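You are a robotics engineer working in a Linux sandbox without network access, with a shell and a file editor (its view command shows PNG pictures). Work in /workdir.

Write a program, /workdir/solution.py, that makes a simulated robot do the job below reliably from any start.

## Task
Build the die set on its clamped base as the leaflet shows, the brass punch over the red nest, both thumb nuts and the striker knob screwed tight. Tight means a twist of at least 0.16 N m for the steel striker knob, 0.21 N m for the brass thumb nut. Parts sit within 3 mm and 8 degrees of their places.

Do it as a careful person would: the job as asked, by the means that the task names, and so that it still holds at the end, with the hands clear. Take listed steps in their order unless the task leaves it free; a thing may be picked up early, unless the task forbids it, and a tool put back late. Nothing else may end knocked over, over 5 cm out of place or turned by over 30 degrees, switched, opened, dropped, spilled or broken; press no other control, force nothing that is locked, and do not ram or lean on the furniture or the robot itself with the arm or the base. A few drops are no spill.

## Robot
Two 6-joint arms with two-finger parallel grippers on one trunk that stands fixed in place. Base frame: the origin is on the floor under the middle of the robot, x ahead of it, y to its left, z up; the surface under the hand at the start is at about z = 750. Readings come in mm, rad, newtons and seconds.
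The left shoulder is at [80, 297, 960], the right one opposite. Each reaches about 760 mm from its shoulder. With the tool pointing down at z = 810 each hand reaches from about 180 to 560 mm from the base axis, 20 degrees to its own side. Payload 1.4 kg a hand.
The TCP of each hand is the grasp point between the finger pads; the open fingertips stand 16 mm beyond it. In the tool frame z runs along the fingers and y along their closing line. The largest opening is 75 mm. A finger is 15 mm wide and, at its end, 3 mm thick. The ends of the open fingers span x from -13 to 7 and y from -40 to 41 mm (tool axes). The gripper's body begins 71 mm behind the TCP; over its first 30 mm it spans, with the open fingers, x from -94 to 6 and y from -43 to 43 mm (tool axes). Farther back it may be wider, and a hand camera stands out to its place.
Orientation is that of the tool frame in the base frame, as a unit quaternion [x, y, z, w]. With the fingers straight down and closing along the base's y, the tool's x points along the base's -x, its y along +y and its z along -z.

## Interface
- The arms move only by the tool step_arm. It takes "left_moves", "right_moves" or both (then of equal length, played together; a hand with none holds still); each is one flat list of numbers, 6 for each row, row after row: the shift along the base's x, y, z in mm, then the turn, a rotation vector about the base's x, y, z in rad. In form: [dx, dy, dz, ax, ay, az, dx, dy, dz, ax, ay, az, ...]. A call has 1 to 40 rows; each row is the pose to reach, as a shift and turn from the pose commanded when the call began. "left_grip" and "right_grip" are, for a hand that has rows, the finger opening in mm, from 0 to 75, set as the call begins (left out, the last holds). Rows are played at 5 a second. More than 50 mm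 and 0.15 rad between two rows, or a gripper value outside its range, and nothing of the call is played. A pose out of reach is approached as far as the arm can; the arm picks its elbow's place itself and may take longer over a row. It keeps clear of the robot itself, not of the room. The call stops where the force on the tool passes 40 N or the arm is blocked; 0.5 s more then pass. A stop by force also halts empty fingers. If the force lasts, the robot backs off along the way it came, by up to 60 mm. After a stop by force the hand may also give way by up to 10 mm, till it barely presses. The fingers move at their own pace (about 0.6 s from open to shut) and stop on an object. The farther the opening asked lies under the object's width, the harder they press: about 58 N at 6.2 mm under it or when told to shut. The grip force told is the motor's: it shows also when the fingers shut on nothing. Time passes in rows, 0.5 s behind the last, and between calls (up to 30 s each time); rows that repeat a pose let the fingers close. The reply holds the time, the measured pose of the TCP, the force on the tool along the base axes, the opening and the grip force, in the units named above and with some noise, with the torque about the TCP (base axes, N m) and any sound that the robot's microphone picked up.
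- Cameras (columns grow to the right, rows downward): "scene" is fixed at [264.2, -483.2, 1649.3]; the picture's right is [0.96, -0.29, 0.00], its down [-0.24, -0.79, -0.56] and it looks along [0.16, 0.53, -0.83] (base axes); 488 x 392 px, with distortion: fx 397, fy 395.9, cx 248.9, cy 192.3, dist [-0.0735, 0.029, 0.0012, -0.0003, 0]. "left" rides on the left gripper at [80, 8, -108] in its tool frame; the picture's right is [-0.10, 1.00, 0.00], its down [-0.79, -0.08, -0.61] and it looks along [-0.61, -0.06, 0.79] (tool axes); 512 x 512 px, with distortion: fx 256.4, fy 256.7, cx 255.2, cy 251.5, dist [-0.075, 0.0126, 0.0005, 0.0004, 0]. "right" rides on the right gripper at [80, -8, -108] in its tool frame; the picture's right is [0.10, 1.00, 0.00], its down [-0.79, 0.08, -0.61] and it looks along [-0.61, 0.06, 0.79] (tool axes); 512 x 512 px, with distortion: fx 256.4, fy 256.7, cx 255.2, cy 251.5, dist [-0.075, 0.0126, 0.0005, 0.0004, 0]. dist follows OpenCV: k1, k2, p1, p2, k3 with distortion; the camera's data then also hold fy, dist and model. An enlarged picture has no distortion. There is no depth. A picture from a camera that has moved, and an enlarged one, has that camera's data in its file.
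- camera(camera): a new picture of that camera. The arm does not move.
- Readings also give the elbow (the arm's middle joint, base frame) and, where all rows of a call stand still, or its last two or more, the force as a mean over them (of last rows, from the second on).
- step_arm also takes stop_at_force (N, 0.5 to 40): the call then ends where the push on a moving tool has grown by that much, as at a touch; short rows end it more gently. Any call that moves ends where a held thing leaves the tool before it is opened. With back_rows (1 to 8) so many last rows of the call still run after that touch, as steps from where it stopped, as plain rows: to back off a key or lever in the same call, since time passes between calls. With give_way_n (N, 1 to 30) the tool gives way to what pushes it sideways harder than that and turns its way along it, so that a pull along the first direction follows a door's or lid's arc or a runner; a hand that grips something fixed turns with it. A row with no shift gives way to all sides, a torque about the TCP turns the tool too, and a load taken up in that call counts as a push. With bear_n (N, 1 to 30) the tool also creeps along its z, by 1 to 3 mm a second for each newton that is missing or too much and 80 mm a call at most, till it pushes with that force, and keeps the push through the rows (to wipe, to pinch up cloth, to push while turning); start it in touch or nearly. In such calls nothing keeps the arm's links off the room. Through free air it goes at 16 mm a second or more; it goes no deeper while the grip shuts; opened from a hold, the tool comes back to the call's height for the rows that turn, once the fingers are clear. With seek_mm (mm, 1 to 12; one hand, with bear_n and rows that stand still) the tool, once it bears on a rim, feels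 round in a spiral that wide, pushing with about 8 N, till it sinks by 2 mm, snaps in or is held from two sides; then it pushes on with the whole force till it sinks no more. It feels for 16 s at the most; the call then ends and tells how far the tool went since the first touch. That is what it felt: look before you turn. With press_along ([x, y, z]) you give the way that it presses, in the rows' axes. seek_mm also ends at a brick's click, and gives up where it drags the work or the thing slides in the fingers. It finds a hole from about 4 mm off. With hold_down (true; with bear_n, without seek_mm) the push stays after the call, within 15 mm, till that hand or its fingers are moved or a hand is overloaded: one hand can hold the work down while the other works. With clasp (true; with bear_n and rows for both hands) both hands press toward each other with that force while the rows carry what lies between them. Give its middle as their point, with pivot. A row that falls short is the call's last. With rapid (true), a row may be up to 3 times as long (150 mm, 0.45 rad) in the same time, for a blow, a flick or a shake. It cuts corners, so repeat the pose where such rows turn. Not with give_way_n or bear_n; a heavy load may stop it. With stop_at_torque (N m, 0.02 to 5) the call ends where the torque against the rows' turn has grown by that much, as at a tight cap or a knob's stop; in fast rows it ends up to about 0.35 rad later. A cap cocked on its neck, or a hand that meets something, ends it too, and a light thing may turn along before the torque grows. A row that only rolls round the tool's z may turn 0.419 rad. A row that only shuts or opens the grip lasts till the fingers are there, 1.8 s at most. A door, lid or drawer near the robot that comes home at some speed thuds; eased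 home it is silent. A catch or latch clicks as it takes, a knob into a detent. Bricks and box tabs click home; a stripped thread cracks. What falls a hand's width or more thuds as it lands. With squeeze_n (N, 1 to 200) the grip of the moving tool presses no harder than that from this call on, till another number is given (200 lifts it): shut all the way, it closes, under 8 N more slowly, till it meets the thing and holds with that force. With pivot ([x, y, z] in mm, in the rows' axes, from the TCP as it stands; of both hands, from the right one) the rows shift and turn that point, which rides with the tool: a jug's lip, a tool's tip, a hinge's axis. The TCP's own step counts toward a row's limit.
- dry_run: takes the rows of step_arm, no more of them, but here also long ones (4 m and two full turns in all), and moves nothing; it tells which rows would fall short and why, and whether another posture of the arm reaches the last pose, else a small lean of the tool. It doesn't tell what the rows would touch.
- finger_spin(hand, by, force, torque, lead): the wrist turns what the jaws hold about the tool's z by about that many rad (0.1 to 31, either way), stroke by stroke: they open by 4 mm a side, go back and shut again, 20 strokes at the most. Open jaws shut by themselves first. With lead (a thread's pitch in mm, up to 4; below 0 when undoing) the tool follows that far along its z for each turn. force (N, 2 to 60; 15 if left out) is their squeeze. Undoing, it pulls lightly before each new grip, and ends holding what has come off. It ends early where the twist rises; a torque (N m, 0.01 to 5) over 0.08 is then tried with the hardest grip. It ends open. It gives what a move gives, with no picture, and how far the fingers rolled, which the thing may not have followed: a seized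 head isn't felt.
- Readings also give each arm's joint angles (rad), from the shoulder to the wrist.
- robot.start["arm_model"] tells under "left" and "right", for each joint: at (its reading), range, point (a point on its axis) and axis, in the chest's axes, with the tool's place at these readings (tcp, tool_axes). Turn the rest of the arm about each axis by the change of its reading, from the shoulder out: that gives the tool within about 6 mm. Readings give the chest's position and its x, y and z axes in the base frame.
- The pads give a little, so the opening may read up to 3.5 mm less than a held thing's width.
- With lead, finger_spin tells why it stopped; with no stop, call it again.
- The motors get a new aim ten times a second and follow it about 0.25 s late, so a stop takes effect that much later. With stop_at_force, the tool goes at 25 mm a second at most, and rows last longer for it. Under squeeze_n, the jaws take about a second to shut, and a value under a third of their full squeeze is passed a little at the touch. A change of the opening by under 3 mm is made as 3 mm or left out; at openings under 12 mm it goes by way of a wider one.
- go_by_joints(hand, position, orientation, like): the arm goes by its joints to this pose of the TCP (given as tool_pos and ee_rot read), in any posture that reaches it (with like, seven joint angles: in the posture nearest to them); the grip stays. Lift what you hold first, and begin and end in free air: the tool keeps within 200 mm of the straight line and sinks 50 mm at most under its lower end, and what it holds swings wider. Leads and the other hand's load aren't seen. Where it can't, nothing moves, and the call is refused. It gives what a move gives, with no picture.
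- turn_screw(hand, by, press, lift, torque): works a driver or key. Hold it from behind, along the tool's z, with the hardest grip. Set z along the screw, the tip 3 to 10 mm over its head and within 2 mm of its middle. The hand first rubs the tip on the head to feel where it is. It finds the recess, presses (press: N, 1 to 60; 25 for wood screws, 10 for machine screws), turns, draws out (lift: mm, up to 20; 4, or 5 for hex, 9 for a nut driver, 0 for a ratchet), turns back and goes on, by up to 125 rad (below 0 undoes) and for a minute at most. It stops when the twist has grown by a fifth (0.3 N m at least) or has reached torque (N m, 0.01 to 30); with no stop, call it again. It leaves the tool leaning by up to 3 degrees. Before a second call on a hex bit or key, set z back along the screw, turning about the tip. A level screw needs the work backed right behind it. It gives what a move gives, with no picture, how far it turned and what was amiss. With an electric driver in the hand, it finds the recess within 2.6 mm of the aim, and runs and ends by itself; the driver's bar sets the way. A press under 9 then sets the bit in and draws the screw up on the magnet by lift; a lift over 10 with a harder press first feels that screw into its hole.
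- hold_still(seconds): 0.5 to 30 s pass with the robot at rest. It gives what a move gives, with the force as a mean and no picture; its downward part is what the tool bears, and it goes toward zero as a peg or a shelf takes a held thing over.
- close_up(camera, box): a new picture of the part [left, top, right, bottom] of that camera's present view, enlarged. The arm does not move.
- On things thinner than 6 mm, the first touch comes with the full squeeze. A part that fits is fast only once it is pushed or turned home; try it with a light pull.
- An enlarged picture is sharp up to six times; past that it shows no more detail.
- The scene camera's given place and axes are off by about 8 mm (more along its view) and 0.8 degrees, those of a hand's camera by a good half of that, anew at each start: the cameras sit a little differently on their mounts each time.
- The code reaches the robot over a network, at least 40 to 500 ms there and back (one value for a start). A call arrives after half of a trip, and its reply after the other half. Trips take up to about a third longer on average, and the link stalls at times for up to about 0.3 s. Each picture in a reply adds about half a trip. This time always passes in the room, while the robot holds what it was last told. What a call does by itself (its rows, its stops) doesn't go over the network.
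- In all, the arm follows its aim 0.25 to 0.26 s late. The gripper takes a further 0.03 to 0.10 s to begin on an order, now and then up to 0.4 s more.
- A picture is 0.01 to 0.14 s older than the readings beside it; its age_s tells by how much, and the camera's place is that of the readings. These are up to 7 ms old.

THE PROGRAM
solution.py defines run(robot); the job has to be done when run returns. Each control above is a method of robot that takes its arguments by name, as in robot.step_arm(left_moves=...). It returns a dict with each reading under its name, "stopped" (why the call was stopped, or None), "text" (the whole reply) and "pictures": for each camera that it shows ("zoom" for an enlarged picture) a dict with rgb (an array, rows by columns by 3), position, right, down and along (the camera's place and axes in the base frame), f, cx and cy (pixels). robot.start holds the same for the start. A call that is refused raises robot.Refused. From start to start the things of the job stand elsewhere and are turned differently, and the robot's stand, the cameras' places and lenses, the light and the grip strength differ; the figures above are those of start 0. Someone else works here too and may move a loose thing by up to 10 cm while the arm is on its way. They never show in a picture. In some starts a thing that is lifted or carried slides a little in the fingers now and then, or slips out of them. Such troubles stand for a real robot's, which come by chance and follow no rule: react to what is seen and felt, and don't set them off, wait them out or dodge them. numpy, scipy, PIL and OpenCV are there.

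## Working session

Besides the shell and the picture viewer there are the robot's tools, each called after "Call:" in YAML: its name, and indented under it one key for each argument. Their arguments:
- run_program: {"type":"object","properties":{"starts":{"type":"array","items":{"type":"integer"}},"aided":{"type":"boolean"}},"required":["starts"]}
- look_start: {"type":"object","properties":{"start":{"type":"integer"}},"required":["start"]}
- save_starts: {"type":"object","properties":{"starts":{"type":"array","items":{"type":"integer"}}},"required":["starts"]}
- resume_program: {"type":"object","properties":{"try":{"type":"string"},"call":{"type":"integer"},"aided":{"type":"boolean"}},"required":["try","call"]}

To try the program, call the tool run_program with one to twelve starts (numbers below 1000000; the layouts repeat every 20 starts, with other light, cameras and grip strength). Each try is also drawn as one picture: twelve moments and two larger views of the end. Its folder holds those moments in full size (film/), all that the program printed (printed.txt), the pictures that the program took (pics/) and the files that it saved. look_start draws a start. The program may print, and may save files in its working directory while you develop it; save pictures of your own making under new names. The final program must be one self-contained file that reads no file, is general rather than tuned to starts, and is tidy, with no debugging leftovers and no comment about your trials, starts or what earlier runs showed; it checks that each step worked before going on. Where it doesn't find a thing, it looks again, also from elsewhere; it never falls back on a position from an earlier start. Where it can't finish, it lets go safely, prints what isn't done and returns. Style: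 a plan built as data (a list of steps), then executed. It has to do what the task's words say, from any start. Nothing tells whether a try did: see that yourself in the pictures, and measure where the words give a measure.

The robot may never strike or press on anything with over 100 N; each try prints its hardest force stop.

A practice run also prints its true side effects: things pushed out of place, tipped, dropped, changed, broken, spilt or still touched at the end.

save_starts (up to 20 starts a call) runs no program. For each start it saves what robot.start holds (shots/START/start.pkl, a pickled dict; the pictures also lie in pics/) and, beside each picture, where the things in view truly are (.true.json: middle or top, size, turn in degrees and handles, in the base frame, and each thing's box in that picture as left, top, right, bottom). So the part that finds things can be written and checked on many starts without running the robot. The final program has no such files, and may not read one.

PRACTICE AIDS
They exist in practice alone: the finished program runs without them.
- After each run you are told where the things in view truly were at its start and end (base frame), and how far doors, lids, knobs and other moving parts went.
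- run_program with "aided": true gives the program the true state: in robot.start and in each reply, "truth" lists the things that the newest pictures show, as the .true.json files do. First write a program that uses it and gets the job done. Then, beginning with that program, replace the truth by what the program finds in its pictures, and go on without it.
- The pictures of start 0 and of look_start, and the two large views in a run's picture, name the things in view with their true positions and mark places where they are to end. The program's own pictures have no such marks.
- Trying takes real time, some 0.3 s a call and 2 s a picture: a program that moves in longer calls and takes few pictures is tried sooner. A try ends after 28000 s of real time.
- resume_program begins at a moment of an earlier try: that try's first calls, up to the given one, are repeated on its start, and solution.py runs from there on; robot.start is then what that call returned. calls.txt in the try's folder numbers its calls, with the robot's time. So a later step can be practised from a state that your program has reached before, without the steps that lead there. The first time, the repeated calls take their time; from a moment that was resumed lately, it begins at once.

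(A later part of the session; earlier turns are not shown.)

```bash
cd /workdir; cat src/g_skills.py src/h_job.py
```

```text
# ---------------------------------------------------------------- moving about and looking

SAFE = TABLE + STUD_TIP + 14  # the hand travels above this height
HOVER = TABLE + 80  # and above this one it is clear of all loose things


def grip_pose(part, heading, tilt, bank=0.0):
    """The tool's pose in a part's frame: the fingers' lowest corner comes down to the part's `hold`."""
    R, t = tool_axes(heading, tilt, bank), np.radians(tilt)
    rise = (FINGER_TIP - PAD[2]) * np.cos(t) + (FINGER_BACK - PAD[0]) * np.sin(t)
    return frame(UP * (part.hold + rise) - R @ PAD, R)


def lowest(arm, poses):
    points = [shape.solids[0].corners for shape in hand_shapes(75) + CAMERA_SHAPES]
    if arm.held is not None:
        points.append(apply(arm.grip, arm.held.corners))
    return min(apply(T, np.vstack(points))[:, 2].min() for T in poses)


def raised(arm, pose, height):
    """The pose lifted till the hand is above a height, and drawn toward the shoulder if reach calls for it."""
    pose = shifted(pose, UP * max(0.0, height - lowest(arm, [pose])))
    back = unit((arm.chain.points[0] - pose[:3, 3]) * (1, 1, 0))
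    options = np.array([shifted(pose, back * d) for d in range(0, 160, 8)])
    return options[np.argmax(arm.room(options) > 0.06)]


def go_over(arm, goal, opening=None):
    """Rise, travel over everything, and come down to a pose."""
    for extra in (0, 15, 30, 60):
        start, end = raised(arm, arm.tool(), SAFE + extra), raised(arm, goal, SAFE + extra)
        if lowest(arm, arm.chain.forward(np.linspace(*arm.chain.inverse([start, end]), 12))[0]) > SAFE - 4:
            break
    if gap(start, arm.tool())[0] > 3:
        arm.slide(start, 120)
    arm.travel(arm.postures(end)[0], 0.7 if arm.held else 1.0, opening=opening)
    if gap(end, goal)[0] > 1:
        arm.slide(goal, 90)


def park(arm):
    pose = frame((300, 350 if arm.side == "left" else -350, 1000), tool_axes(0, 20))
    if gap(arm.tool(), pose)[0] > 45:
        go_over(arm, pose)


def face(arm, target, aside=0.0, distance=330.0):
    """Go where the camera has a point in the part of its view that the fingers leave free; False if out of reach."""
    x, y, _ = target - arm.chain.points[0]
    axes = [tool_axes(np.degrees(np.arctan2(y, x)) + aside, tilt) for tilt in range(15 if aside else 5, 50, 5)]
    poses = [frame(target - R @ apply(arm.mount, unit([0, -0.42, 1]) * distance), R) for R in axes]
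    poses = [shifted(T, UP * max(0.0, SAFE - lowest(arm, [T]))) for T in poses]
    within = arm.room(poses) > 0.12
    if within.any():
        go_over(arm, poses[within.argmax()], opening=75)
        if not arm.knows_mount:
            find_fingers(arm)
    return within.any()


def find_fingers(arm):
    """Measure how the camera sits on the hand."""
    shapes = finger_outline(arm.width)
    picture = arm.picture(apply(inv(arm.mount), shapes[0].points), margin=25)
    found = fit([picture], inv(arm.mount), shapes, modes(inv(arm.mount), 4.0, 0.15))
    if found.share > 0.6:
        arm.mount, arm.knows_mount = inv(found.pose), True


def warmth(arm, picture, points):
    """How much more red than blue a picture shows at some points."""
    return np.median(picture.sample(picture.project(apply(inv(arm.camera()), points)), picture.chroma).sum(1))


def ease(arm, scene, poses, lift, opening, but):
    """How well each tool pose suits: reachable, also when lifted, and clear of things."""
    poses = np.array(poses)
    room = np.minimum(arm.room(poses), arm.room([shifted(T, UP * lift) for T in poses]))
    score, within = np.full(len(poses), -np.inf), room > 0.07
    clear = scene.clearance(poses[within], opening, but)
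    score[within] = np.minimum(clear, 7) + 3 * np.minimum(clear - 1, 0) + 14 * np.minimum(room[within], 0.3)
    return score


def see_held(scene, arm, pictures):
    """Measure how the part lies in the fingers: it can slide between the pads, and turn.
    Its distance from the camera shows poorly, so that is kept unless the part has clearly moved."""
    part, tool, best = arm.held, inv(arm.mount), None
    for shift, angle in ((2.0, 1.0), (6.0, 8.0), (6.0, 35.0)):
        doubt = modes(tool @ frame(PAD), (shift, 0.3, shift), (0.3, angle, 0.3))
        found = fit(pictures, tool @ arm.grip, part.shapes, doubt, scene.screens(arm, part))
        if best is None or found.share > best.share + 0.07:
            best = found
        if best.share > 0.62:
            break
    if best.share < GOOD_SHARE:
        return False
    before, now = (apply(X, UP * 0.7 * part.height) for X in (tool @ arm.grip, best.pose))
    kept = part.is_round and norm(np.cross(unit(now), before)) < 1.5
    arm.grip = arm.mount @ shifted(best.pose, kept * unit(now) * (norm(before) - norm(now)))
    return True
# ---------------------------------------------------------------- finding things

SWEEP = [(450, 230), (470, 20), (610, 60), (450, -230), (470, -20), (610, -60),
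         (600, -250), (340, -150), (450, -400), (600, 250), (340, 150), (450, 400)]
TWINS = [("red nest", "blue nest"), ("brass punch", "black punch")]  # alike in shape; the first has the warmer colour


class Job:
    """The arms and what is known about the work."""

    def __init__(self, robot):
        self.robot, self.arms = robot, [Arm(robot, "left"), Arm(robot, "right")]
        self.scene = Scene(self.arms, make_things())
        self.red_side = 0  # the sign of x, in the base's frame, of the pocket by the red dot
        self.last_seen = {}

    def use(self, arm):
        """Get the other arm out of the way."""
        park(self.arms[arm is self.arms[0]])
        return arm

    def lose(self, thing, place):
        self.last_seen[thing] = place[:2].copy()
        self.scene.forget(thing)

    def holding(self, part):
        return next((arm for arm in self.arms if arm.held is part), None)


def find(job, things):
    """Look for things where they were last seen, from several sides, and then all over the table."""
    views = [(job.last_seen[t], aside) for t in things if t in job.last_seen for aside in (0, -45, 45)]
    for (x, y), aside in views + [(place, 0) for place in SWEEP]:
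        missing = [thing for thing in things if thing.pose is None]
        if not missing:
            return
        arm = job.use(job.arms[int(y < 0)])
        if face(arm, np.array([x, y, TABLE]), aside):
            view = arm.view()
            for thing in missing:
                picture = job.scene.spot(arm, thing, view, (x, y))
                if picture is not None:
                    read_colours(job, arm, thing, picture)
    if any(thing.pose is None for thing in things):
        raise Trouble("can't find the " + " or the ".join(thing.name for thing in things if thing.pose is None))


def read_colours(job, arm, holder, picture):
    """Tell the dots apart, and the parts that differ only in colour."""
    scene = job.scene
    if holder.dots:
        job.red_side = np.sign(max(holder.dots, key=lambda dot: warmth(arm, picture, apply(holder.pose, dot)))[0, 0])
    for warm, cold in ((scene[a], scene[b]) for a, b in TWINS):
        if warm.on is holder and cold.on is holder:
            if warmth(arm, picture, apply(warm.pose, warm.core())) < warmth(arm, picture, apply(cold.pose, cold.core())):
                for part, pose in ((warm, cold.pose), (cold, warm.pose)):
                    scene.put(part, pose, (1, 1, 0.4), (0.3, 0.3, 0), holder)


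def find_all(job):
    for arm in job.arms:
        park(arm)
    find(job, [thing for thing in job.scene.things.values() if not thing.width])


def calibrate(job):
    """Each arm looks at the clamped base from three sides, which tells how its joints truly stand."""
    base = job.scene["base"]
    for arm in reversed(job.arms):
        job.use(arm)
        seen = [face(arm, apply(base.pose, UP * 50), aside, 265) and job.scene.look(arm, base) for aside in (-50, 0, 50)]
        if sum(seen) < 2:
            job.lose(base, base.pose[:3, 3])
            find(job, [base])
            raise Trouble(f"the {arm.side} camera doesn't show the base where it was seen")


# ---------------------------------------------------------------- picking

SQUEEZE = 70.0


def headings_of(part):
    return np.arange(-180, 180, 10) if part.is_round else np.array([0, 180])


def plan_grip(job, part, goal, lift):
    """The arm and the grip that suit both the place where a part stands and the one where it goes."""
    options = []
    for arm, tilt, bank in itertools.product(job.arms, range(15, 56, 5), [0] if part.is_round else (0, 8, -8, 16, -16)):
        grips = np.array([grip_pose(part, heading, tilt, bank) for heading in headings_of(part)])
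        here = ease(arm, job.scene, part.pose @ grips, 45, part.width + 14, [part])
        if np.isfinite(here.max()):
            there = ease(arm, job.scene, goal @ grips, lift, part.width + 6, [part])
            options.append((here.max() + there.max() - 0.04 * abs(tilt - 22) - 0.4 * abs(bank), arm, grips[here.argmax()]))
    score, arm, grip = max(options, key=lambda option: option[0], default=(-np.inf, None, None))
    if score < -10:
        raise Trouble(f"no hand can take the {part.name} to its place")
    return arm, grip


def make_sure(job, arm, part, with_holder):
    """Look at a part before taking it: someone may have moved it, or its holder."""
    scene, holder = job.scene, part.on
    if with_holder and holder is not None and not holder.dots:
        scene.loosen(holder, (3, 3, 0), (0, 0, 1.5))
        if not scene.look(arm, holder):
            job.lose(holder, holder.pose[:3, 3])
            raise Trouble(f"the {holder.name} isn't where it was")
    if not scene.look(arm, part):
        if not with_holder:
            make_sure(job, arm, part, True)
            return
        job.lose(part, part.pose[:3, 3])
        part.on = None
        raise Trouble(f"the {part.name} isn't where it was")


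def pick(job, arm, part, grip):
    scene = job.scene
    go_over(arm, raised(arm, part.pose @ grip, max(HOVER, part.pose[2, 3] + part.height + 12)), opening=part.width + 14)
    make_sure(job, arm, part, True)
    arm.slide(shifted(part.pose @ grip, UP * (part.height - part.hold + 4)))
    make_sure(job, arm, part, False)
    arm.slide(part.pose @ grip, 25, free=False)
    if arm.stopped or arm.tool()[2, 3] > (part.pose @ grip)[2, 3] + 4:
        raise Trouble(f"the fingers met something on the way to the {part.name}")
    arm.set_fingers(0, squeeze_n=SQUEEZE)
    if abs(arm.width - part.width) > 5:
        raise Trouble(f"the fingers didn't close on the {part.name}")
    arm.held, arm.grip = part, inv(arm.tool()) @ part.pose
    arm.grip[1, 3] = (inv(grip))[1, 3]
    part.pose = part.on = None
    arm.slide(shifted(arm.tool(), UP * 36), 25, free=False)
    see_held(scene, arm, [scene.picture(arm, part)])


# ---------------------------------------------------------------- placing

Seat = namedtuple("Seat", "onto x z gates")  # `gates` are the heights over the seat at which a part has to enter
AIMS = 12
THREAD, FIRST_TURN = 7.5, 30  # how far over its seat a part's thread begins, and the degrees that catch it


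def seat_pose(job, seat):
    return frame((seat.x * job.red_side, 0, seat.z))


class Way:
    """The straight way down to a seat for the part in a hand."""

    def __init__(self, scene, arm, onto, seat):
        self.scene, self.arm, self.onto, self.seat = scene, arm, onto, seat
        self.aside, self.trim = np.zeros(3), np.zeros(3)  # where it aims, and what makes up for the arm's misses

    def goal(self, up, yaw=0.0):
        return self.onto.pose @ frame(UP * up + self.aside + self.trim) @ self.seat @ flat(0, 0, 0, yaw) @ inv(self.arm.grip)

    def miss(self):
        return (inv(self.onto.pose) @ self.arm.tool() @ self.arm.grip)[:3, 3] - self.seat[:3, 3]

    def look(self, up):
        """Measure the part in the hand and what it goes onto, from one viewpoint."""
        scene, arm, part = self.scene, self.arm, self.arm.held
        for _ in range(3):
            if part.is_round:
                entry = apply(self.onto.pose @ self.seat, UP * max(0, up - 12))
                pictures = [scene.picture(arm, self.onto), scene.picture(arm, part, entry)]
            else:
                pictures = [scene.picture(arm, self.onto, apply(arm.tool() @ arm.grip, part.corners))]
            unseen = self.onto if see_held(scene, arm, pictures) else part
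            if unseen is self.onto and scene.sight(arm, self.onto, pictures):
                return
            scene.shake(arm)
        raise Trouble(f"the {unseen.name} doesn't show where it should be")

    def aim(self, gate, attempt):
        """Come down to just above a gate. Later attempts aim aside, most along the line of sight."""
        self.aside = np.zeros(3)
        self.arm.slide(self.goal(gate + 6), 30, free=False)
        self.look(gate)
        across = self.onto.pose[:3, :3].T @ self.arm.tool()[:3, 1]
        radius, angle = 0.3 * max(0, attempt - 1), 2.4 * attempt
        self.aside = radius * (np.cos(angle) * np.cross(across, UP) + 0.4 * np.sin(angle) * across)
        for up in (3.5, 2, 1.5, 1.5):
            self.arm.slide(self.goal(gate + up), 25, free=False)
            error = self.miss() - self.aside - UP * (gate + up)
            self.trim = np.clip(self.trim - 0.6 * error, -4, 4)
            if up < 3 and norm(error[:2]) < 0.7:
                break

    def down(self, up):
        """Lower the part; False if something holds it up."""
        done = self.arm.slide(self.goal(up), 25, free=False)
        lag, push = self.miss()[2] - up, self.arm.force[2] + self.arm.weight()
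        return done and lag < 3.5 and (lag < 1.5 or push < 9)

    def enter(self, gate, depths):
        """Aim, and feel whether the part goes in; if not, lift it and aim again."""
        for attempt in range(AIMS):
            self.aim(gate, attempt)
            if all(self.down(gate - depth) for depth in depths):
                return
        raise Trouble(f"the {self.arm.held.name} doesn't go in")

    def catch(self):
        """Press the part onto its thread and turn it a little; True if it then stays under a light pull."""
        for yaws, up in (([0, 0, 0], -1), ([0, 0, 0], -4), (np.linspace(0, -FIRST_TURN, 7), -4)):
            self.arm.follow(self.arm.postures([self.goal(THREAD + up, yaw) for yaw in yaws]), free=False)
        pressed = self.miss()[2]
        self.arm.slide(self.goal(THREAD + 7, -FIRST_TURN), 20, free=False)
        caught = self.miss()[2] < min(pressed, THREAD) + 4
        if caught:
            self.arm.slide(self.goal(THREAD, -FIRST_TURN), 20, free=False)
        return caught


def approach(job, arm, seat, yaws=(0,)):
    """Bring the part over its seat, turned so that the hand has the most room, also for further `yaws`."""
    scene, part, onto = job.scene, arm.held, job.scene[seat.onto]
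    turns = np.array([seat_pose(job, seat) @ flat(0, 0, 0, yaw) for yaw in headings_of(part)])
    scores = np.min([ease(arm, scene, onto.pose @ turns @ flat(0, 0, 0, yaw) @ inv(arm.grip), seat.gates[0] + 16,
                          part.width + 6, [part]) for yaw in yaws], axis=0)
    if scores.max() < -8:
        raise Trouble(f"the {part.name} can't be put in place as it lies in the fingers")
    way = Way(scene, arm, onto, turns[scores.argmax()])
    go_over(arm, shifted(way.goal(seat.gates[0] + 14), onto.pose[:3, 1] * (0 if part.is_round else -45)))
    way.look(seat.gates[0])
    if not part.is_round:
        arm.slide(way.goal(seat.gates[0] + 10), 50)
    return way


def release(way, up):
    """Let go of the part, which is about `up` over its seat, and rise."""
    scene, arm, part = way.scene, way.arm, way.arm.held
    arm.held = None
    pose = way.onto.pose @ frame(way.seat[:3, 3] + UP * up)
    scene.put(part, pose, (0.5, 0.5, 2), (1, 1, 0 if part.is_round else 0.5), way.onto)
    arm.set_fingers(part.width + 8)
    arm.slide(shifted(arm.tool(), UP * 30), 30, free=False)


def measure(job, arm, part, seat):
    """How far a part is seen to stand from its seat, or None if it doesn't show there."""
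    scene, onto = job.scene, job.scene[seat.onto]
    for aside in (None, 0, -50, 50):
        if aside is None or face(arm, part.pose[:3, 3], aside, 220):
            if scene.look(arm, onto) and scene.look(arm, part):
                return (inv(onto.pose) @ part.pose)[:3, 3] - seat_pose(job, seat)[:3, 3]
    return None


def fetch(job, part, seat):
    """The arm that holds a part, after finding and picking it if need be."""
    arm = job.holding(part)
    if arm is None:
        if part.pose is None:
            find(job, [part.on or part])
        arm, grip = plan_grip(job, part, job.scene[seat.onto].pose @ seat_pose(job, seat), seat.gates[0] + 16)
        pick(job, job.use(arm), part, grip)
    return arm


def put_in(job, name, seat):
    part = job.scene[name]
    arm = fetch(job, part, seat)
    way = approach(job, arm, seat)
    for gate in seat.gates:
        way.enter(gate, (1.5, 4, 8) if gate > 10 else (1.5, 5))
    for up in (2.5, -1, -3):
        if not way.down(up):
            break
    if way.miss()[2] > min(8, seat.gates[-1] / 2):
        raise Trouble(f"the {name} sticks above its place")
    release(way, 0)
    miss = measure(job, arm, part, seat)
    if miss is None:
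        job.lose(part, part.pose[:3, 3])
        part.on = None
    if miss is None or norm(miss) > 2.8:
        raise Trouble(f"the {name} isn't in its place")


# ---------------------------------------------------------------- screwing

PITCH, LONGEST_STROKE = 1.25, 170


def free_span(arm, scene, part, pose, lift):
    """The widest range of turns about the part's axis, in degrees, that leaves a tool pose reachable and clear."""
    angles = np.arange(-270, 271, 10)
    poses = np.array([about(part.pose[:3, 3], UP * np.radians(a)) @ pose for a in angles])
    postures = arm.postures(poses)
    good = np.minimum(arm.chain.room(postures), arm.room([shifted(T, UP * lift) for T in poses])) > 0.09
    good[1:] &= np.nan_to_num(np.abs(np.diff(postures, axis=0)).max(1)) < 0.5
    good[good] = scene.clearance(poses[good], part.width + 10, [part]) > 3
    runs = [list(run) for ok, run in itertools.groupby(range(len(angles)), good.__getitem__) if ok]
    run = max(runs, key=len, default=[len(angles) // 2])
    middle, half = angles[run].mean(), min(np.ptp(angles[run]), LONGEST_STROKE) / 2
    return middle - half, middle + half


def swing_round(arm, axis, pose, start, end, rate, sink=0.0, **options):
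    """Turn a tool pose about an upright axis at `rate` degrees a second, sinking by some mm a turn."""
    angles = np.linspace(start, end, max(2, int(np.ceil(abs(end - start) * 5 / rate))) + 1)[1:]
    poses = [shifted(about(axis, UP * np.radians(a)) @ pose, UP * sink * (a - start) / 360) for a in angles]
    return arm.follow(arm.postures(poses), free=False, **options)


def start_thread(job, name, seat):
    """Set a threaded part onto its thread, and turn it till that has caught."""
    part, gate = job.scene[name], seat.gates[0]
    arm = fetch(job, part, seat)
    way = approach(job, arm, seat, (0, -FIRST_TURN))
    for attempt in range(AIMS):
        way.aim(gate, attempt)
        if all(way.down(up) for up in np.arange(gate - 1.5, THREAD, -2.5)) and way.catch():
            break
    else:
        raise Trouble(f"the {name} doesn't take its thread")
    release(way, THREAD)
    miss = measure(job, arm, part, seat)
    if miss is None or norm(miss[:2]) > 1.5 or lean_of(part.pose) > 5:
        raise Trouble(f"the {name} doesn't stand on its thread")


def tighten(job, name, seat, torque):
    """Turn a part down stroke by stroke till it stops, and then takes well over `torque` twice running."""
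    scene, part, onto = job.scene, job.scene[name], job.scene[seat.onto]

    def axis():
        return apply(onto.pose, seat_pose(job, seat)[:3, 3])

    def hold(tilt, angle=0.0, up=0.0):
        return frame(axis() + UP * (height + up)) @ grip_pose(part, angle, tilt)

    height = np.clip(part.pose[2, 3] - axis()[2], 0, THREAD)
    options = [(free_span(arm, scene, part, hold(tilt), 4), tilt, arm) for arm in job.arms for tilt in range(15, 41, 5)]
    (low, high), tilt, arm = max(options, key=lambda o: o[0][1] - o[0][0] - 1.5 * abs(o[1] - 20))
    middle = at = (low + high) / 2
    opening, stops = part.width + 10, 0
    go_over(job.use(arm), hold(tilt, at, part.height + 3), opening=opening)
    if measure(job, arm, part, seat) is None:
        raise Trouble(f"the {name} doesn't show on its thread")
    arm.slide(hold(tilt, at, part.height + 3))
    arm.slide(hold(tilt, at), 25, free=False)
    for stroke in range(40):
        start = high - 15 * stops
        swing_round(arm, axis(), hold(tilt), at, start, 50, opening=opening)
        if stroke % 6 == 0:
            scene.look(arm, onto)
            arm.slide(hold(tilt, start), 25, free=False)
        arm.set_fingers(0, squeeze_n=SQUEEZE if stops else 30)
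        if abs(arm.width - part.width) > 5:
            raise Trouble(f"the fingers didn't close on the {name}")
        rate, limit = (10, 1.7 * torque) if stops else (30 if height < 1.5 else 45, torque)
        through = swing_round(arm, axis(), hold(tilt), start, low, rate, PITCH, stop_at_torque=limit)
        at = start + np.degrees(turn_of(arm.tool()[:3, :3] @ hold(tilt, start)[:3, :3].T)[2])
        arm.set_fingers(opening)
        height = max(0.0, height - PITCH * (start - at) / 360)
        scene.put(part, onto.pose @ seat_pose(job, seat) @ frame(UP * height), (0.3, 0.3, 1.5), 0.3, onto)
        stops = 0 if through else 1 if start - at > 35 else stops + 1
        if stops == 3:
            break
    swing_round(arm, axis(), hold(tilt), at, middle, 40, opening=opening + 4)
    arm.slide(shifted(arm.tool(), UP * 25), 30, free=False)
    miss = measure(job, arm, part, seat)
    if stops < 3 or miss is None or miss[2] > 2:
        raise Trouble(f"the {name} doesn't come tight on its seat")
```

```bash
cd /workdir; cat src/i_plan.py src/b_vision.py; cat dev/dbg.py dev/bundle.py dev/mock.py dev/ed.py dev/lg.sh
```

```text
# ---------------------------------------------------------------- the plan

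Step = namedtuple("Step", "words skill arguments")

RED, BLUE, ONE_POST, OTHER_POST = POCKET_X, -POCKET_X, POST_X, -POST_X  # along the base, toward the red dot
NUT_TORQUE, KNOB_TORQUE = 0.21, 0.16
FIRST_NUT, SECOND_NUT = Seat("base", ONE_POST, 118, (16,)), Seat("base", OTHER_POST, 118, (16,))
KNOB = Seat("green plate", 0, 2, (8,))

PLAN = [
    Step("find the base and the parts", find_all, ()),
    Step("take the measure of the arms", calibrate, ()),
    Step("red nest in the pocket by the red dot", put_in, ("red nest", Seat("base", RED, 10, (8,)))),
    Step("blue nest in the pocket by the blue dot", put_in, ("blue nest", Seat("base", BLUE, 10, (8,)))),
    Step("first spring on its post", put_in, ("first spring", Seat("base", ONE_POST, 18, (116, 98)))),
    Step("second spring on its post", put_in, ("second spring", Seat("base", OTHER_POST, 18, (116, 98)))),
    Step("first bush on its spring", put_in, ("first bush", Seat("base", ONE_POST, 78, (56, 38)))),
    Step("second bush on its spring", put_in, ("second bush", Seat("base", OTHER_POST, 78, (56, 38)))),
    Step("silver plate on the bushes", put_in, ("silver plate", Seat("base", 0, 86, (48, 22)))),
    Step("brass punch over the red nest", put_in, ("brass punch", Seat("silver plate", RED, -16, (28,)))),
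    Step("black punch over the blue nest", put_in, ("black punch", Seat("silver plate", BLUE, -16, (28,)))),
    Step("green plate on the posts", put_in, ("green plate", Seat("base", 0, 108, (26, 8)))),
    Step("first thumb nut on its post", start_thread, ("first nut", FIRST_NUT)),
    Step("first thumb nut tight", tighten, ("first nut", FIRST_NUT, NUT_TORQUE)),
    Step("second thumb nut on its post", start_thread, ("second nut", SECOND_NUT)),
    Step("second thumb nut tight", tighten, ("second nut", SECOND_NUT, NUT_TORQUE)),
    Step("striker knob in the green plate", start_thread, ("knob", KNOB)),
    Step("striker knob tight", tighten, ("knob", KNOB, KNOB_TORQUE)),
]
ATTEMPTS = 5


def recover(job):
    """After a trouble: note what has left the fingers, and open empty hands."""
    for arm in job.arms:
        if arm.held is not None and arm.width < arm.held.width - 6:
            job.lose(arm.held, arm.tool()[:3, 3])
            arm.held = None
        if arm.held is None and arm.width < 60:
            arm.set_fingers(max(arm.width + 10, 30))


def carry_out(job, step):
    for _ in range(ATTEMPTS):
        try:
            step.skill(job, *step.arguments)
            return True
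        except (Trouble, job.robot.Refused) as trouble:
            print(f"{step.words}: {trouble}")
            recover(job)
    return False


def run(robot):
    job = Job(robot)
    left = list(itertools.dropwhile(lambda step: carry_out(job, step), PLAN))
    for arm in job.arms:
        park(arm)
    print("Not done: " + "; ".join(step.words for step in left) if left else "The die set is built.")
# ---------------------------------------------------------------- fitting shapes to pictures

DIRECTIONS = 12
COLOURS = {"table": [(-0.22, 0.08), (-0.4, 0.14)], "green": [(-0.7, 0.2)], "grey": [(0.0, 0.0)], "wood": [(0.2, 0.3)],
           "gold": [(0.22, 0.8), (0.65, 0.85)], "paint": [(0.4, -0.05), (1.0, -0.05), (-0.18, -0.3)]}


class Picture:
    """An enlarged picture: a pinhole camera without distortion."""

    def __init__(self, data, white=1.0):
        self.rgb, self.f, self.white = data["rgb"], float(data["f"]), white
        self.centre = np.array([data["cx"], data["cy"]], float)
        self.size = np.array(self.rgb.shape[1::-1])
        self.smooth = cv2.GaussianBlur(np.sqrt(self.rgb.astype(np.float32) + 4) * 22, (0, 0), 0.8)

    def project(self, P):
        return P[..., :2] / np.maximum(P[..., 2:], 1) * self.f + self.centre

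    def shows(self, P, border=4):
        uv = self.project(P)
        return (P[..., 2] > 20) & (uv > border).all(-1) & (uv < self.size - 1 - border).all(-1)

    def sample(self, uv, image=None):
        uv = np.asarray(uv, np.float32)
        grid = uv.reshape(len(uv), -1, 2)
        image = self.smooth if image is None else image
        out = cv2.remap(image, grid, None, cv2.INTER_LINEAR, borderMode=cv2.BORDER_REPLICATE)
        return out.reshape(uv.shape[:-1] + image.shape[2:])

    def chroma(self):
        """For each pixel, the logarithms of red over green and of green over blue."""
        levels = np.log(cv2.GaussianBlur(np.float32(self.rgb / self.white), (0, 0), 0.7) + 12)
        return levels[..., :2] - levels[..., 1:]

    def colours(self):
        """For each named colour, which pixels have it."""
        names, samples = zip(*[(name, sample) for name in COLOURS for sample in COLOURS[name]])
        nearest = np.array([((self.chroma - np.float32(sample)) ** 2).sum(2) for sample in samples]).argmin(0)
        return {name: np.float32(np.array(names) == name)[nearest] for name in COLOURS}

    def edge_profiles(self, uv, normal, reach):
        """How strongly, and how clearly from 0 to 1, an edge runs across each normal, pixel by pixel."""
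        steps = np.arange(-reach - 1, reach + 2)[None, None, :, None]
        sides = np.array([-2.0, 0.0, 2.0])[None, :, None, None]
        tangent = normal[:, ::-1] * (1, -1)
        colour = self.sample(uv[:, None, None] + steps * normal[:, None, None] + sides * tangent[:, None, None])
        across = norm((colour[:, :, 2:] - colour[:, :, :-2]).mean(1), axis=-1) / 2
        lengthwise = norm(colour[:, 2, 1:-1] - colour[:, 0, 1:-1], axis=-1) / 4
        clear = np.maximum(across - 0.7 * lengthwise, 0)
        return across, clear ** 2 / (clear ** 2 + 3.0 ** 2)

    def edge_distances(self):
        """At half size and for each direction, the distance to the nearest edge that runs that way."""
        small = cv2.resize(self.smooth, tuple((self.size // 2).tolist()), interpolation=cv2.INTER_AREA)
        dx, dy = cv2.Sobel(small, cv2.CV_32F, 1, 0), cv2.Sobel(small, cv2.CV_32F, 0, 1)
        doubled = cv2.GaussianBlur(np.dstack([(dx * dx - dy * dy).sum(2), (2 * dx * dy).sum(2)]), (0, 0), 0.7)
        runs = np.arctan2(doubled[..., 1], doubled[..., 0]) / 2 + np.pi / 2
        edges = cv2.Canny(dx.astype(np.int16), dy.astype(np.int16), 16, 36, L2gradient=True) > 0
        masks = [edges & (np.abs(wrap(np.degrees(runs) - k * 180 / DIRECTIONS, 180)) < 17) for k in range(DIRECTIONS)]
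        return np.array([cv2.distanceTransform(np.uint8(~mask), cv2.DIST_L2, 3) for mask in masks]) * 2

    def edge_votes(self, Q, along, width):
        """For trial sets of edge points (camera frame), how much nearer than by chance the picture's edges are."""
        near = 1 / (1 + (np.minimum(self.edge_distances, 500) / width) ** 2)
        size = 2 * int(2 * width + 10) + 1
        table = np.pad(near - np.array([cv2.blur(layer, (size, size)) for layer in near]), ((0, 0), (1, 1), (1, 1)))
        flat_on = Q[..., :2] / np.maximum(Q[..., 2:], 1)
        runs = along[..., :2] - flat_on * along[..., 2:]
        layer = np.rint(np.arctan2(runs[..., 1], runs[..., 0]) * DIRECTIONS / np.pi).astype(np.int32) % DIRECTIONS
        uv = np.clip((flat_on * self.f + self.centre + 0.5) / 2 + 1, 0, self.size // 2 + 1).astype(np.int32)
        return table[layer, uv[..., 1], uv[..., 0]].sum(-1)


Fit = namedtuple("Fit", "pose doubt share count")


class Traces:
    """The edges that a picture shows near those of a body at pose X (camera frame)."""

    def __init__(self, picture, X, P, along, reach):
        self.picture, self.P = picture, P
        Q = apply(X, P)
        self.uv = picture.project(Q)
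        tangent = picture.project(Q + 0.1 * along @ X[:3, :3].T) - self.uv
        self.normal = tangent[:, ::-1] * (1, -1) / np.maximum(norm(tangent, axis=1), 1e-9)[:, None]
        strength, clear = picture.edge_profiles(self.uv, self.normal, reach)
        a, b, c = strength[:, :-2], strength[:, 1:-1], strength[:, 2:]
        self.peaks = np.where((b >= a) & (b > c), clear[:, 1:-1], 0)
        self.peaks *= np.sqrt(b / np.maximum(cv2.dilate(b, np.ones((1, 9), np.uint8)), 1e-6))
        self.offsets = np.arange(1 - reach, reach) + 0.5 * (c - a) / np.maximum(2 * b - a - c, 1e-6)
        self.noise = np.hypot(0.5, 0.12 * picture.f / Q[:, 2])

    def rates(self, X):
        """Pixels along each normal for a twist of the body."""
        Q = apply(X, self.P)
        pull = np.c_[self.normal, -(self.normal * Q[:, :2]).sum(1) / Q[:, 2]] * (self.picture.f / Q[:, 2:])
        return np.c_[pull, np.cross(Q, pull)]

    def nearest(self, X, slack):
        """For each point the miss to the likeliest edge, and how likely that is."""
        miss = self.offsets - ((self.picture.project(apply(X, self.P)) - self.uv) * self.normal).sum(1)[:, None]
        likely = self.peaks * np.exp(-0.5 * np.minimum((miss / (slack * self.noise[:, None])) ** 2, 50))
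        best = likely.argmax(1)[:, None]
        return np.take_along_axis(miss, best, 1)[:, 0], np.take_along_axis(likely, best, 1)[:, 0]


def showing(X, shapes, screens):
    """The edge points of a body at pose X, and their directions, that nothing hides."""
    eye = inv(X)[:3, 3]
    P, along, shows = edges_of(shapes, eye)
    shows &= np.abs((along * (P - eye)).sum(1)) < 0.97 * norm(P - eye, axis=1)
    shows[shows] = ~hidden(apply(X, P[shows]), [(X, shapes, -0.25), *screens])
    return P[shows], along[shows]


def trace(pictures, X, P, along, reach):
    """Trace each edge point in the most enlarged picture that holds it."""
    out, left = [], np.ones(len(P), bool)
    for picture in sorted(pictures, key=lambda p: -p.f):
        use = left & picture.shows(apply(X, P))
        if use.sum() >= 4:
            out.append(Traces(picture, X, P[use], along[use], reach))
            left &= ~use
    return out


def polish(traces, X0, doubt, u, slacks):
    """Robust least squares for the pose moved(X0, doubt @ u), with u held near 0."""
    for slack in slacks:
        X = moved(X0, doubt @ u)
        H, g, score = np.eye(len(u)), -u, -0.5 * u @ u
        for t in traces:
            miss, likely = t.nearest(X, slack)
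            J = t.rates(X) @ doubt
            w = likely / (2 * t.noise) ** 2
            H, g, score = H + J.T @ (J * w[:, None]), g + J.T @ (w * miss), score + likely.sum()
        u = u + np.linalg.solve(H, g)
    return score, u, H


def search(picture, X, P, along, doubt, rng):
    """Likely poses within the doubt, unlike each other: random trials that gather round the best ones."""
    few = rng.permutation(len(P))[:110]
    Q, along, worth = apply(X, P[few]), along[few] @ X[:3, :3].T, len(P) / len(few)
    pixels = (picture.project(np.array([apply(M, Q) for M in screws(0.1 * doubt.T)])) - picture.project(Q)).reshape(6, -1) * 10
    values, ways = np.linalg.eigh(pixels @ pixels.T / len(Q))
    extents = np.sqrt(np.maximum(values, 1e-9))

    def cells(width):
        return np.prod(np.hypot(1, 2.2 * extents / width))

    width = next(w for w in 3 * 1.2 ** np.arange(30) if cells(w) < 1500)
    trials = 1.25 * rng.standard_normal((int(np.clip(6 * cells(width), 300, 9000)), 6))
    while True:
        M = screws(trials @ doubt.T).astype(np.float32)
        turns = M[:, :3, :3].transpose(0, 2, 1)
        votes = picture.edge_votes(np.float32(Q) @ turns + M[:, None, :3, 3], np.float32(along) @ turns, width)
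        ranked, best = trials[np.argsort(0.25 * (trials ** 2).sum(1) - worth * votes)[:400]], []
        while len(ranked) and len(best) < (24 if width > 3.1 else 4):
            best.append(ranked[0])
            ranked = ranked[norm((ranked - ranked[0]) @ ways * extents, axis=1) > 1.2 * width]
        if width <= 3.1:
            return best
        steps = rng.standard_normal((60 * len(best), 6)) * np.minimum(0.45 * width / extents, 0.6) @ ways.T
        trials, width = np.vstack([best, np.repeat(best, 60, 0) + steps]), max(3.0, 0.65 * width)


def fit(pictures, X, shapes, doubt, screens=()):
    """The pose in the camera's frame, near X, at which the shapes' edges lie on the pictures' edges.
    Also the doubt left, and the share and number of the edge points that were found."""
    values, vectors = np.linalg.eigh(doubt @ doubt.T)
    doubt = vectors * np.sqrt(np.maximum(values, 0))
    P, along = showing(X, shapes, screens)
    if len(P) < 8:
        return Fit(X, doubt, 0.0, 0)
    widest = max(pictures, key=lambda p: p.shows(apply(X, P)).sum() + p.f * 1e-4)
    starts = [np.zeros(6), *search(widest, X, P, along, doubt, np.random.default_rng(0))]
    tries = [polish(trace(pictures, moved(X, doubt @ u), P, along, 12), X, doubt, u, (4, 3, 2, 2, 1.5, 1.5)) for u in starts]
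    _, u, _ = max(tries, key=lambda r: r[0])
    traces = trace(pictures, moved(X, doubt @ u), *showing(moved(X, doubt @ u), shapes, screens), 8)
    _, u, H = polish(traces, X, doubt, u, (3, 2, 2, 1.5, 1.5, 1.5))
    X = moved(X, doubt @ u)
    found = np.concatenate([t.nearest(X, 1.5)[1] for t in traces] + [[0]])
    return Fit(X, doubt @ np.linalg.cholesky(np.linalg.inv(H)), found.mean(), found.sum())


def colour_matches(picture, camera, patches, middle, reach, floor, yaws, cell=4.0):
    """Upright poses near `middle` at which patches, each (colour, points, weight), show their colours: best first."""
    pad = int(max(norm(points[:, :2], axis=1).max() for _, points, _ in patches) / cell) + 2
    n = 2 * int(reach / cell) + 1
    steps = (np.arange(n + 2 * pad) - n // 2 - pad) * cell
    grid = np.stack(np.meshgrid(middle[0] + steps, middle[1] + steps, [floor], indexing="ij"), -1)[:, :, 0]

    @functools.lru_cache(maxsize=None)
    def plan(colour, z):
        P = apply(inv(camera), grid + UP * z)
        return cv2.blur(picture.sample(picture.project(P), picture.colours[colour]) * picture.shows(P), (2, 2))

    scores = np.zeros((len(yaws), n, n), np.float32)
    for score, yaw in zip(scores, yaws):
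        for colour, points, weight in patches:
            total = np.zeros_like(score)
            for x, y, z in np.rint(apply(flat(0, 0, 0, yaw), points) / (cell, cell, 8) + (pad, pad, 0)).astype(int):
                total += plan(colour, 8 * z)[x:x + n, y:y + n]
            score += total * (weight / len(points))
    scores /= sum(max(weight, 0) for _, _, weight in patches)
    for _ in range(3):
        k, i, j = np.unravel_index(scores.argmax(), scores.shape)
        yield scores[k, i, j], flat(*grid[i + pad, j + pad], yaws[k])
        scores[np.abs(wrap(np.array(yaws) - yaws[k])) < 35, max(0, i - 6):i + 7, max(0, j - 6):j + 7] = 0
"""development hooks: log every fit and move, keep the pictures, keep the state after each step"""
import core,pickle,os,cv2,numpy as np,sys,traceback
from core import *
LOGF=None; FITS=[]; NOW=[0]; TRUTH={}; REP=[]; JOB=[None]; BASECALL=[0]; PICS=[True]; SEEN={}
def log(*a):
    global LOGF
    if LOGF is None: LOGF=open('log.txt','w')
    print('%4d %6.1f'%(BASECALL[0]+len(REP),NOW[0]),*[np.round(x,1).tolist() if isinstance(x,np.ndarray) else round(x,2) if isinstance(x,float) else x for x in a],file=LOGF,flush=True)
def true(name):
    key={'knob':'knob','silver plate':'silver','green plate':'green back'}.get(name,name.replace('first ','').replace('second ',''))
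    return [(t['centre'],t['yaw'],t['tilt']) for t in TRUTH.get('now',[]) if key in t['name']]
class Spy:
    def __init__(s,r): s._r=r; s.start=r.start; s.Refused=r.Refused; s._note(r.start)
    def _note(s,rep):
        NOW[0]=rep.get('t',NOW[0])
        if rep.get('truth'):
            TRUTH['now']=rep['truth']; held=[a.held.name.split()[-1] for a in JOB[0].arms if a.held] if JOB[0] else []
            for t in rep['truth']:
                L=SEEN.setdefault(t['name'],[]); c=np.array(t['centre'])
                if any(h in t['name'] for h in held) or any(k in t['name'] for k in ('weight','collar')): continue
                if not any(norm(c-x)<3.5 for x in L):
                    if len(L)>=(2 if any(k in t['name'] for k in ('nut','bush','spring')) else 1): log('   TRUTH',t['name'],t['centre'],t['yaw'],t['tilt'])
                    L.append(c)
    def __getattr__(s,n):
        f=getattr(s._r,n)
        def g(**k):
            rep=f(**k)
            REP.append((n,k,{a:b for a,b in rep.items() if a!='pictures'})); s._note(rep)
            extra=[l for l in rep['text'].split('\n') if l and not l.startswith(('t:','left','right','chest','stop'))]
            if n!='close_up' and (rep.get('stopped') or extra): log('   !!',n,(rep.get('stopped') or '')[:70],extra)
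            return rep
        return g
_fit=core.fit
def fit_spy(pictures,X,shapes,doubt,screens=()):
    f=_fit(pictures,X,shapes,doubt,screens)
    L=sys._getframe(1).f_locals; th=L.get('thing') or L.get('part'); name=th.name if th else 'fingers'
    d=inv(X)@f.pose; k=len(FITS); arm=L.get('arm'); by=sys._getframe(1).f_code.co_name
    log('   fit#%d'%k,arm.side[0],'held' if by=='see_held' else '',name,'share',float(f.share),'n',int(f.count),'moved',d[:3,3],np.degrees(turn_of(d[:3,:3])),'r',[p.key[0] for p in pictures])
    FITS.append(dict(name=name,X0=X,X=f.pose,doubt0=doubt,doubt=f.doubt,share=f.share,count=f.count,call=len(REP),side=arm.side,q=arm.q.copy(),offsets=arm.offsets.copy(),mount=arm.mount.copy(),width=arm.width,held=arm.held.name if arm.held else None,grip=arm.grip,pics=[p.key for p in pictures],by=by,
        poses={t.name:(t.pose,t.on and t.on.name) for t in JOB[0].scene.standing()},camera=arm.camera(),white=arm.white))
    return f
core.fit=fit_spy
_P=core.Picture.__init__; NP=[0]
def pinit(s,data,white=1.0):
    _P(s,data,white); k=NP[0]; NP[0]+=1; s.key=(k,s.f,*s.centre)
    if PICS[0]: os.makedirs('raw',exist_ok=True); cv2.imwrite('raw/%03d.jpg'%k,data['rgb'][:,:,::-1],[cv2.IMWRITE_JPEG_QUALITY,97,cv2.IMWRITE_JPEG_SAMPLING_FACTOR,0x111111])
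core.Picture.__init__=pinit
def wrap_fn(owner,name,after):
    f=getattr(owner,name)
    def g(*a,**k):
        r=f(*a,**k); after(r,*a,**k); return r
    setattr(owner,name,g)
def attitude(R):
    x=-R[:3,0]+R[:3,2]; return 'head',int(np.degrees(np.arctan2(x[1],x[0]))),'tilt',int(np.degrees(np.arccos(-R[2,2]))),'bank',int(np.degrees(np.arcsin(R[2,1])))
wrap_fn(core.Way,'down',lambda r,w,up: log('  down',float(up),r,'miss',w.miss(),'F',w.arm.force))
wrap_fn(core.Way,'aim',lambda r,w,gate,n: log('  aim',gate,n,'aside',w.aside[:2],'trim',w.trim,'miss',w.miss()))
wrap_fn(core.Way,'catch',lambda r,w: log('  catch',r,'miss',w.miss(),'readings z',[R[2][w.arm.side+'_tool_pos'][2] for R in REP[-5:] if R[0]=='step_arm'],true(w.arm.held.name)))
wrap_fn(core.Way,'look',lambda r,w,up: log('  look miss',w.miss(),'lean',float(lean_of(inv(w.onto.pose)@w.arm.tool()@w.arm.grip)),'w',w.arm.width))
wrap_fn(core,'plan_grip',lambda r,job,part,*a: log(' grip',part.name,r[0].side,*attitude(part.pose@r[1])))
wrap_fn(core,'pick',lambda r,job,arm,part,G: log(' picked',arm.width,'off',(arm.grip@G)[:3,3],np.degrees(turn_of((arm.grip@G)[:3,:3]))))
wrap_fn(core,'approach',lambda w,*a: log(' approach',*attitude(w.arm.tool())))
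wrap_fn(core,'measure',lambda r,job,arm,part,seat: log(' measured',part.name,r,true(part.name)))
wrap_fn(core,'swing_round',lambda r,arm,axis,pose,a,b,rate,*x,**k: 'stop_at_torque' in k and log('  stroke',arm.side[0],int(a),int(b),rate,r,*attitude(arm.tool()),'M',float(arm.moment[2]),'F',arm.force,'w',arm.width,'h',float(sys._getframe(2).f_locals['height']) if 'height' in sys._getframe(2).f_locals else '',true(sys._getframe(2).f_locals['part'].name) if 'part' in sys._getframe(2).f_locals else ''))
core.print=lambda *a: log('PRINT',*a)
KEEP=('offsets','band','way','command','unsure','mount','grip','q','width','force','moment','white','knows_mount','stopped')
def keep(job,i):
    S=job.scene
    st=dict(arms={a.side:dict({k:getattr(a,k) for k in KEEP},held=a.held.name if a.held else None,chain=a.chain.__dict__) for a in S.arms},
            poses={t.name:(t.pose,t.on and t.on.name,t.seat) for t in S.things.values()},spread=S.spread,calls=BASECALL[0]+len(REP),red=job.red_side)
    os.makedirs('st',exist_ok=True); pickle.dump(st,open('st/%02d.pkl'%i,'wb'))
def restore(job,fn):
    st=pickle.load(open(fn,'rb')); S=job.scene; T=S.things
    for a in S.arms:
        d=dict(st['arms'][a.side]); h=d.pop('held'); a.chain.__dict__.update(d.pop('chain')); a.__dict__.update(d); a.held=T.get(h)
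    for n,(p,on,seat) in st['poses'].items(): T[n].pose=p; T[n].on=T.get(on); T[n].seat=seat
    S.last_view={a:(a.q,a.held.mass if a.held else 0) for a in S.arms}
    S.spread=st['spread']; BASECALL[0]=st['calls']; job.red_side=st['red']
def run(robot,resume=None,last=99,call=None,plan=None):
    """resume: (run folder, index of the step to begin with)"""
    if resume: robot.start={**pickle.load(open('/workdir/shots/%d/start.pkl'%(int(resume[0].split('start')[1])%20),'rb')),**robot.start}
    robot=Spy(robot); _init,_carry,_plan=core.Job.__init__,core.carry_out,core.PLAN; plan=plan or _plan
    def init(job,r):
        _init(job,r); JOB[0]=job
        if resume: restore(job,'/workdir/runs/%s/st/%02d.pkl'%resume)
        if call:
            R=pickle.load(open('/workdir/runs/%s/rep.pkl'%resume[0],'rb')); first=int(open('/workdir/runs/%s/log.txt'%resume[0]).readline().split()[0])
            for n,k,rep in R[BASECALL[0]-first:call-first]:
                for a in job.arms:
                    if a.side+'_moves' in k:
                        row=np.array(k[a.side+'_moves'][-6:]); a.command=frame(a.command[:3,3]+row[:3],turn(row[3:])@a.command[:3,:3]); a.read(rep)
            BASECALL[0]=call
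    def carry(job,step):
        i=[s.words for s in plan].index(step.words); keep(job,i); log('STEP',i,step.words,'cpu',int(time.process_time())); return _carry(job,step)
    core.Job.__init__,core.carry_out,core.PLAN=init,carry,plan[resume[1] if resume else 0:last+1]
    try: core.run(robot)
    except Exception: log('CRASH',traceback.format_exc()); raise
    finally:
        core.Job.__init__,core.carry_out,core.PLAN=_init,_carry,_plan
        pickle.dump(FITS,open('fits.pkl','wb')); pickle.dump(REP,open('rep.pkl','wb'))
from core import *
def all_traces(pics,X,shapes,screens,reach):
    eye=inv(X)[:3,3]; P,al,sh=edges_of(shapes,eye); Q=apply(X,P)
    endwise=np.abs((al*(P-eye)).sum(1))>0.97*norm(P-eye,axis=1)
    free=sh&~hidden(Q,[(X,shapes,-0.25)]+screens)&~endwise
    out=[]
    for p in sorted(pics,key=lambda p:-p.f):
        use=free&p.shows(Q)
        if use.sum()>3:
            out.append((Traces(p,X,P[use],al[use],reach),use)); free=free&~use
    return out
def bundle(make,par,free,views,slacks=(10,8,6,4,3,3,2,2,1.5,1.5,1.5),verbose=True):
    """views: list of dict(pics,X,screens)"""
    for slack in slacks:
        shapes=make(par); n=len(free); N=n+6*len(views); H=np.eye(N)*1e-3; g=np.zeros(N); tot=0;cnt=0
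        H[:n,:n]+=np.eye(n)*0.3
        alt=[make({**par,k:par[k]+0.01}) for k in free]
        for vi,v in enumerate(views):
            X=v['X']; eye=inv(X)[:3,3]; P0=edges_of(shapes,eye)[0]
            dP=[]
            for a in alt:
                P1=edges_of(a,eye)[0]; dP.append((P1-P0)/0.01 if len(P1)==len(P0) else 0*P0)
            for t,use in all_traces(v['pics'],X,shapes,v.get('screens',[]),int(3*slack+3)):
                miss,l=t.nearest(X,slack); Jp=t.rates(X)
                J=np.zeros((len(miss),N)); J[:,n+6*vi:n+6*vi+6]=Jp
                for k in range(n): J[:,k]=((dP[k][use]@X[:3,:3].T)*Jp[:,:3]).sum(1)
                w=l/t.noise**2; H+=J.T@(J*w[:,None]); g+=J.T@(w*miss); tot+=l.sum();cnt+=len(l)
        for vi,v in enumerate(views):
            if 'up' in v:
                k=slice(n+6*vi+3,n+6*vi+6); u=v['X'][:3,2]; W=(np.eye(3)-np.outer(u,u))/np.radians(.3)**2; H[k,k]+=W; g[k]+=W@swing(u,v['up'])
            if 'anchor' in v:
                k=slice(n+6*vi,n+6*vi+6); c=apply(v['X'],v['c']); a=apply(v['anchor'],v['c']); r=unit(a); j=np.r_[r,np.cross(c,r)]; H[k,k]+=np.outer(j,j)/.15**2; g[k]+=j*((a-c)@r)/.15**2
        d=np.linalg.solve(H,g)
        for k,name in enumerate(free): par[name]+=d[k]
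        for vi,v in enumerate(views): v['X']=moved(v['X'],d[n+6*vi:n+6*vi+6])
    sd=np.sqrt(np.diag(np.linalg.inv(H)))
    if verbose: print('share %.2f'%(tot/cnt),', '.join('%s %.2f(%.2f)'%(k,par[k],s) for k,s in zip(free,sd)))
    return par
def tool_pose(state,h):
    return frame(state[h+'_tool_pos'],Rotation.from_quat(state[h+'_ee_rot']).as_matrix())
def grip_screen(w):
    out=[]
    for s in (1,-1):
        y=lambda d:s*(w/2+d)
        out.append(Obstacle([(-2,y(0),16),(5,y(0),16),(-2,y(2.5),16),(5,y(2.5),16),(7,y(6),-2),(-15,y(6),-2),(13,y(0),-55),(-58,y(0),-55),(13,y(33),-55),(-58,y(33),-55)]))
    out.append(Obstacle(box_corners((-94,12),(-75,75),(-200,-55))))
    return out
def groups(S,tags):
    G={}
    for i,s in enumerate(S):
        if s['tag'] in tags: G.setdefault((s['hand'],s['state']['t']),[]).append(s)
    V=[]
    for (h,t),ss in G.items():
        C=cam_pose(ss[0]['pic']); T=tool_pose(ss[0]['state'],h)
        V.append(dict(pics=[Picture(s['pic']) for s in ss],C=C,T=T,hand=h,q=np.array(ss[0]['state'][h+'_joint angles']),state=ss[0]['state'],
                      screens=[(inv(C)@T,grip_screen(ss[0]['state'][h+'_width']),5)]))
    return V
"""smoke test: ideal arms, blind fits"""
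import sys,os,importlib,json,glob
os.makedirs('/workdir/tmp/mock',exist_ok=True); os.chdir('/workdir/tmp/mock'); sys.path.insert(0,'/workdir/dev')
import core
from core import *
core.fit=lambda pictures,X,shapes,doubt,screens=(): Fit(X,doubt@np.eye(6)*.5,.7,99)
class Mock:
    class Refused(Exception): pass
    def __init__(s,n):
        s.start=pickle.load(open(f'/workdir/shots/{n}/start.pkl','rb')); tr={}
        for f in glob.glob(f'/workdir/shots/{n}/pics/*.true.json'):
            for t in json.load(open(f))['things']: tr[t['name'],tuple(t['centre'])]=t
        s.start['truth']=list(tr.values()); s.r={k:v for k,v in s.start.items() if k!='pictures'}; s.r['text']=''
        s.a={h:Arm(s,h) for h in ('left','right')}; s.T={h:a.tool() for h,a in s.a.items()}; s.pics=0; s.calls=0
    def step_arm(s,**k):
        s.calls+=1
        for h in s.a:
            if h+'_moves' not in k: continue
            rows=np.array(k[h+'_moves']).reshape(-1,6); assert len(rows)<=40 and np.isfinite(rows).all(); T0=prev=s.T[h]
            for r in rows:
                T=frame(T0[:3,3]+r[:3],turn(r[3:])@T0[:3,:3]); d,a=gap(T,prev); m=3 if k.get('rapid') else 1; assert d<=50*m and a<=8.59*m,(d,a); prev=T
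            s.T[h]=T; q=s.a[h].chain.inverse(T)[0]; s.r['t']+=len(rows)*.2+.7
            s.r.update({h+'_tool_pos':T[:3,3].tolist(),h+'_ee_rot':Rotation.from_matrix(T[:3,:3]).as_quat().tolist(),h+'_joint angles':np.insert(q,2,0).tolist()})
            if h+'_grip' in k: s.r[h+'_width']=k[h+'_grip'] if k[h+'_grip']>0 else W[0]
        s.r["stopped"]="torque" if "stop_at_torque" in k else None
        return dict(s.r)
    def hold_still(s,seconds): s.r['t']+=seconds; return dict(s.r)
    def close_up(s,camera,box):
        assert min(box)>=0 and max(box)<=512; z=512/(box[2]-box[0]); s.pics+=1
        return dict(text='',pictures={'zoom':dict(rgb=np.zeros((512,512,3),np.uint8),f=256*z,cx=(256-box[0])*z,cy=(256-box[1])*z)})
import dbg
dbg.PICS[0]=False; core.GIVE=core.GIVE*0
W=[0]; CUR=[None]
_catch=core.Way.catch; core.Way.catch=lambda w: (_catch(w),True)[1]
_sw=core.swing_round; core.swing_round=lambda arm,axis,pose,a,b,*r,**k: _sw(arm,axis,pose,a,a-12 if k.get('stop_at_torque',0)>.25 else b,*r,**k)
_m=core.measure; core.measure=lambda *a: _m(*a)*0
def matches(picture,camera,patches,middle,reach,floor,yaws):
    thing=sys._getframe(1).f_locals['thing']; tr={t['name']:t for t in CUR[0].start['truth']}; n=CUR[0].n
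    T=lambda k: flat(*tr[k]['centre'][:2],750,tr[k]['yaw'])
    if thing.name=='base': P=flat(483,-89 if n==15 else 11,750,-90)
    else:
        k,part={'peg board':('red nest','red nest'),'punch block':('brass punch','brass punch'),'plate rest':('silver punch plate','silver plate')}[thing.name]
        P=T(k)@inv(frame(dbg.JOB[0].scene[part].seat[:3,3]*(1,1,0)))
    if norm(P[:2,3]-middle)<150: yield 1,P
core.colour_matches=matches
core.warmth=lambda arm,picture,points: points[0,1] if points[0,0]<470 else -points[0,1]
core.read_colours=lambda job,*a: setattr(job,'red_side',-1)
for name in ('pick','tighten'):
    def hook(f):
        def g(job,a,b,*r): W[0]=(b if f.__name__!='tighten' else job.scene[a]).width; return f(job,a,b,*r)
        return g
    old=getattr(core,name); new=hook(old); setattr(core,name,new)
    core.PLAN=[s._replace(skill=new) if s.skill is old else s for s in core.PLAN]
if __name__=='__main__':
    for n in sys.argv[1:]:
        dbg.LOGF=open(f'log{n}.txt','w'); dbg.REP.clear(); dbg.FITS.clear()
        r=CUR[0]=Mock(int(n)); r.n=int(n); t=time.time(); dbg.run(r); print(n,'sim s',int(r.r['t']),'calls',r.calls,'pics',r.pics,'cpu',int(time.time()-t),[l[18:100] for l in open(f'log{n}.txt') if 'PRINT' in l][:3])
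def sub(fn,a,b):
    fn='/workdir/'+fn; s=open(fn).read(); assert s.count(a)==1,(fn,a,s.count(a)); open(fn,'w').write(s.replace(a,b))
def block(fn,start,end,new):
    """replace from the line that begins with start up to the one that begins with end"""
    fn='/workdir/'+fn; s=open(fn).read(); i=s.index(start); j=s.index(end,i+1) if end else len(s); open(fn,'w').write(s[:i]+new+s[j:])
#!/bin/bash
# lg.sh run start from to [grep args]
d=$(ls -d /workdir/runs/$1_start$2 | tail -1); a=$3; b=$4; shift 4
awk -v a=$a -v b=$b '$1>=a && $1<=b {$2="";print}' $d/log.txt | sed 's/, /,/g; s/  */ /g; s/\.0\b//g' | { if [ $# -gt 0 ]; then grep "$@"; else cat; fi; } | cut -c1-${W:-170}
```

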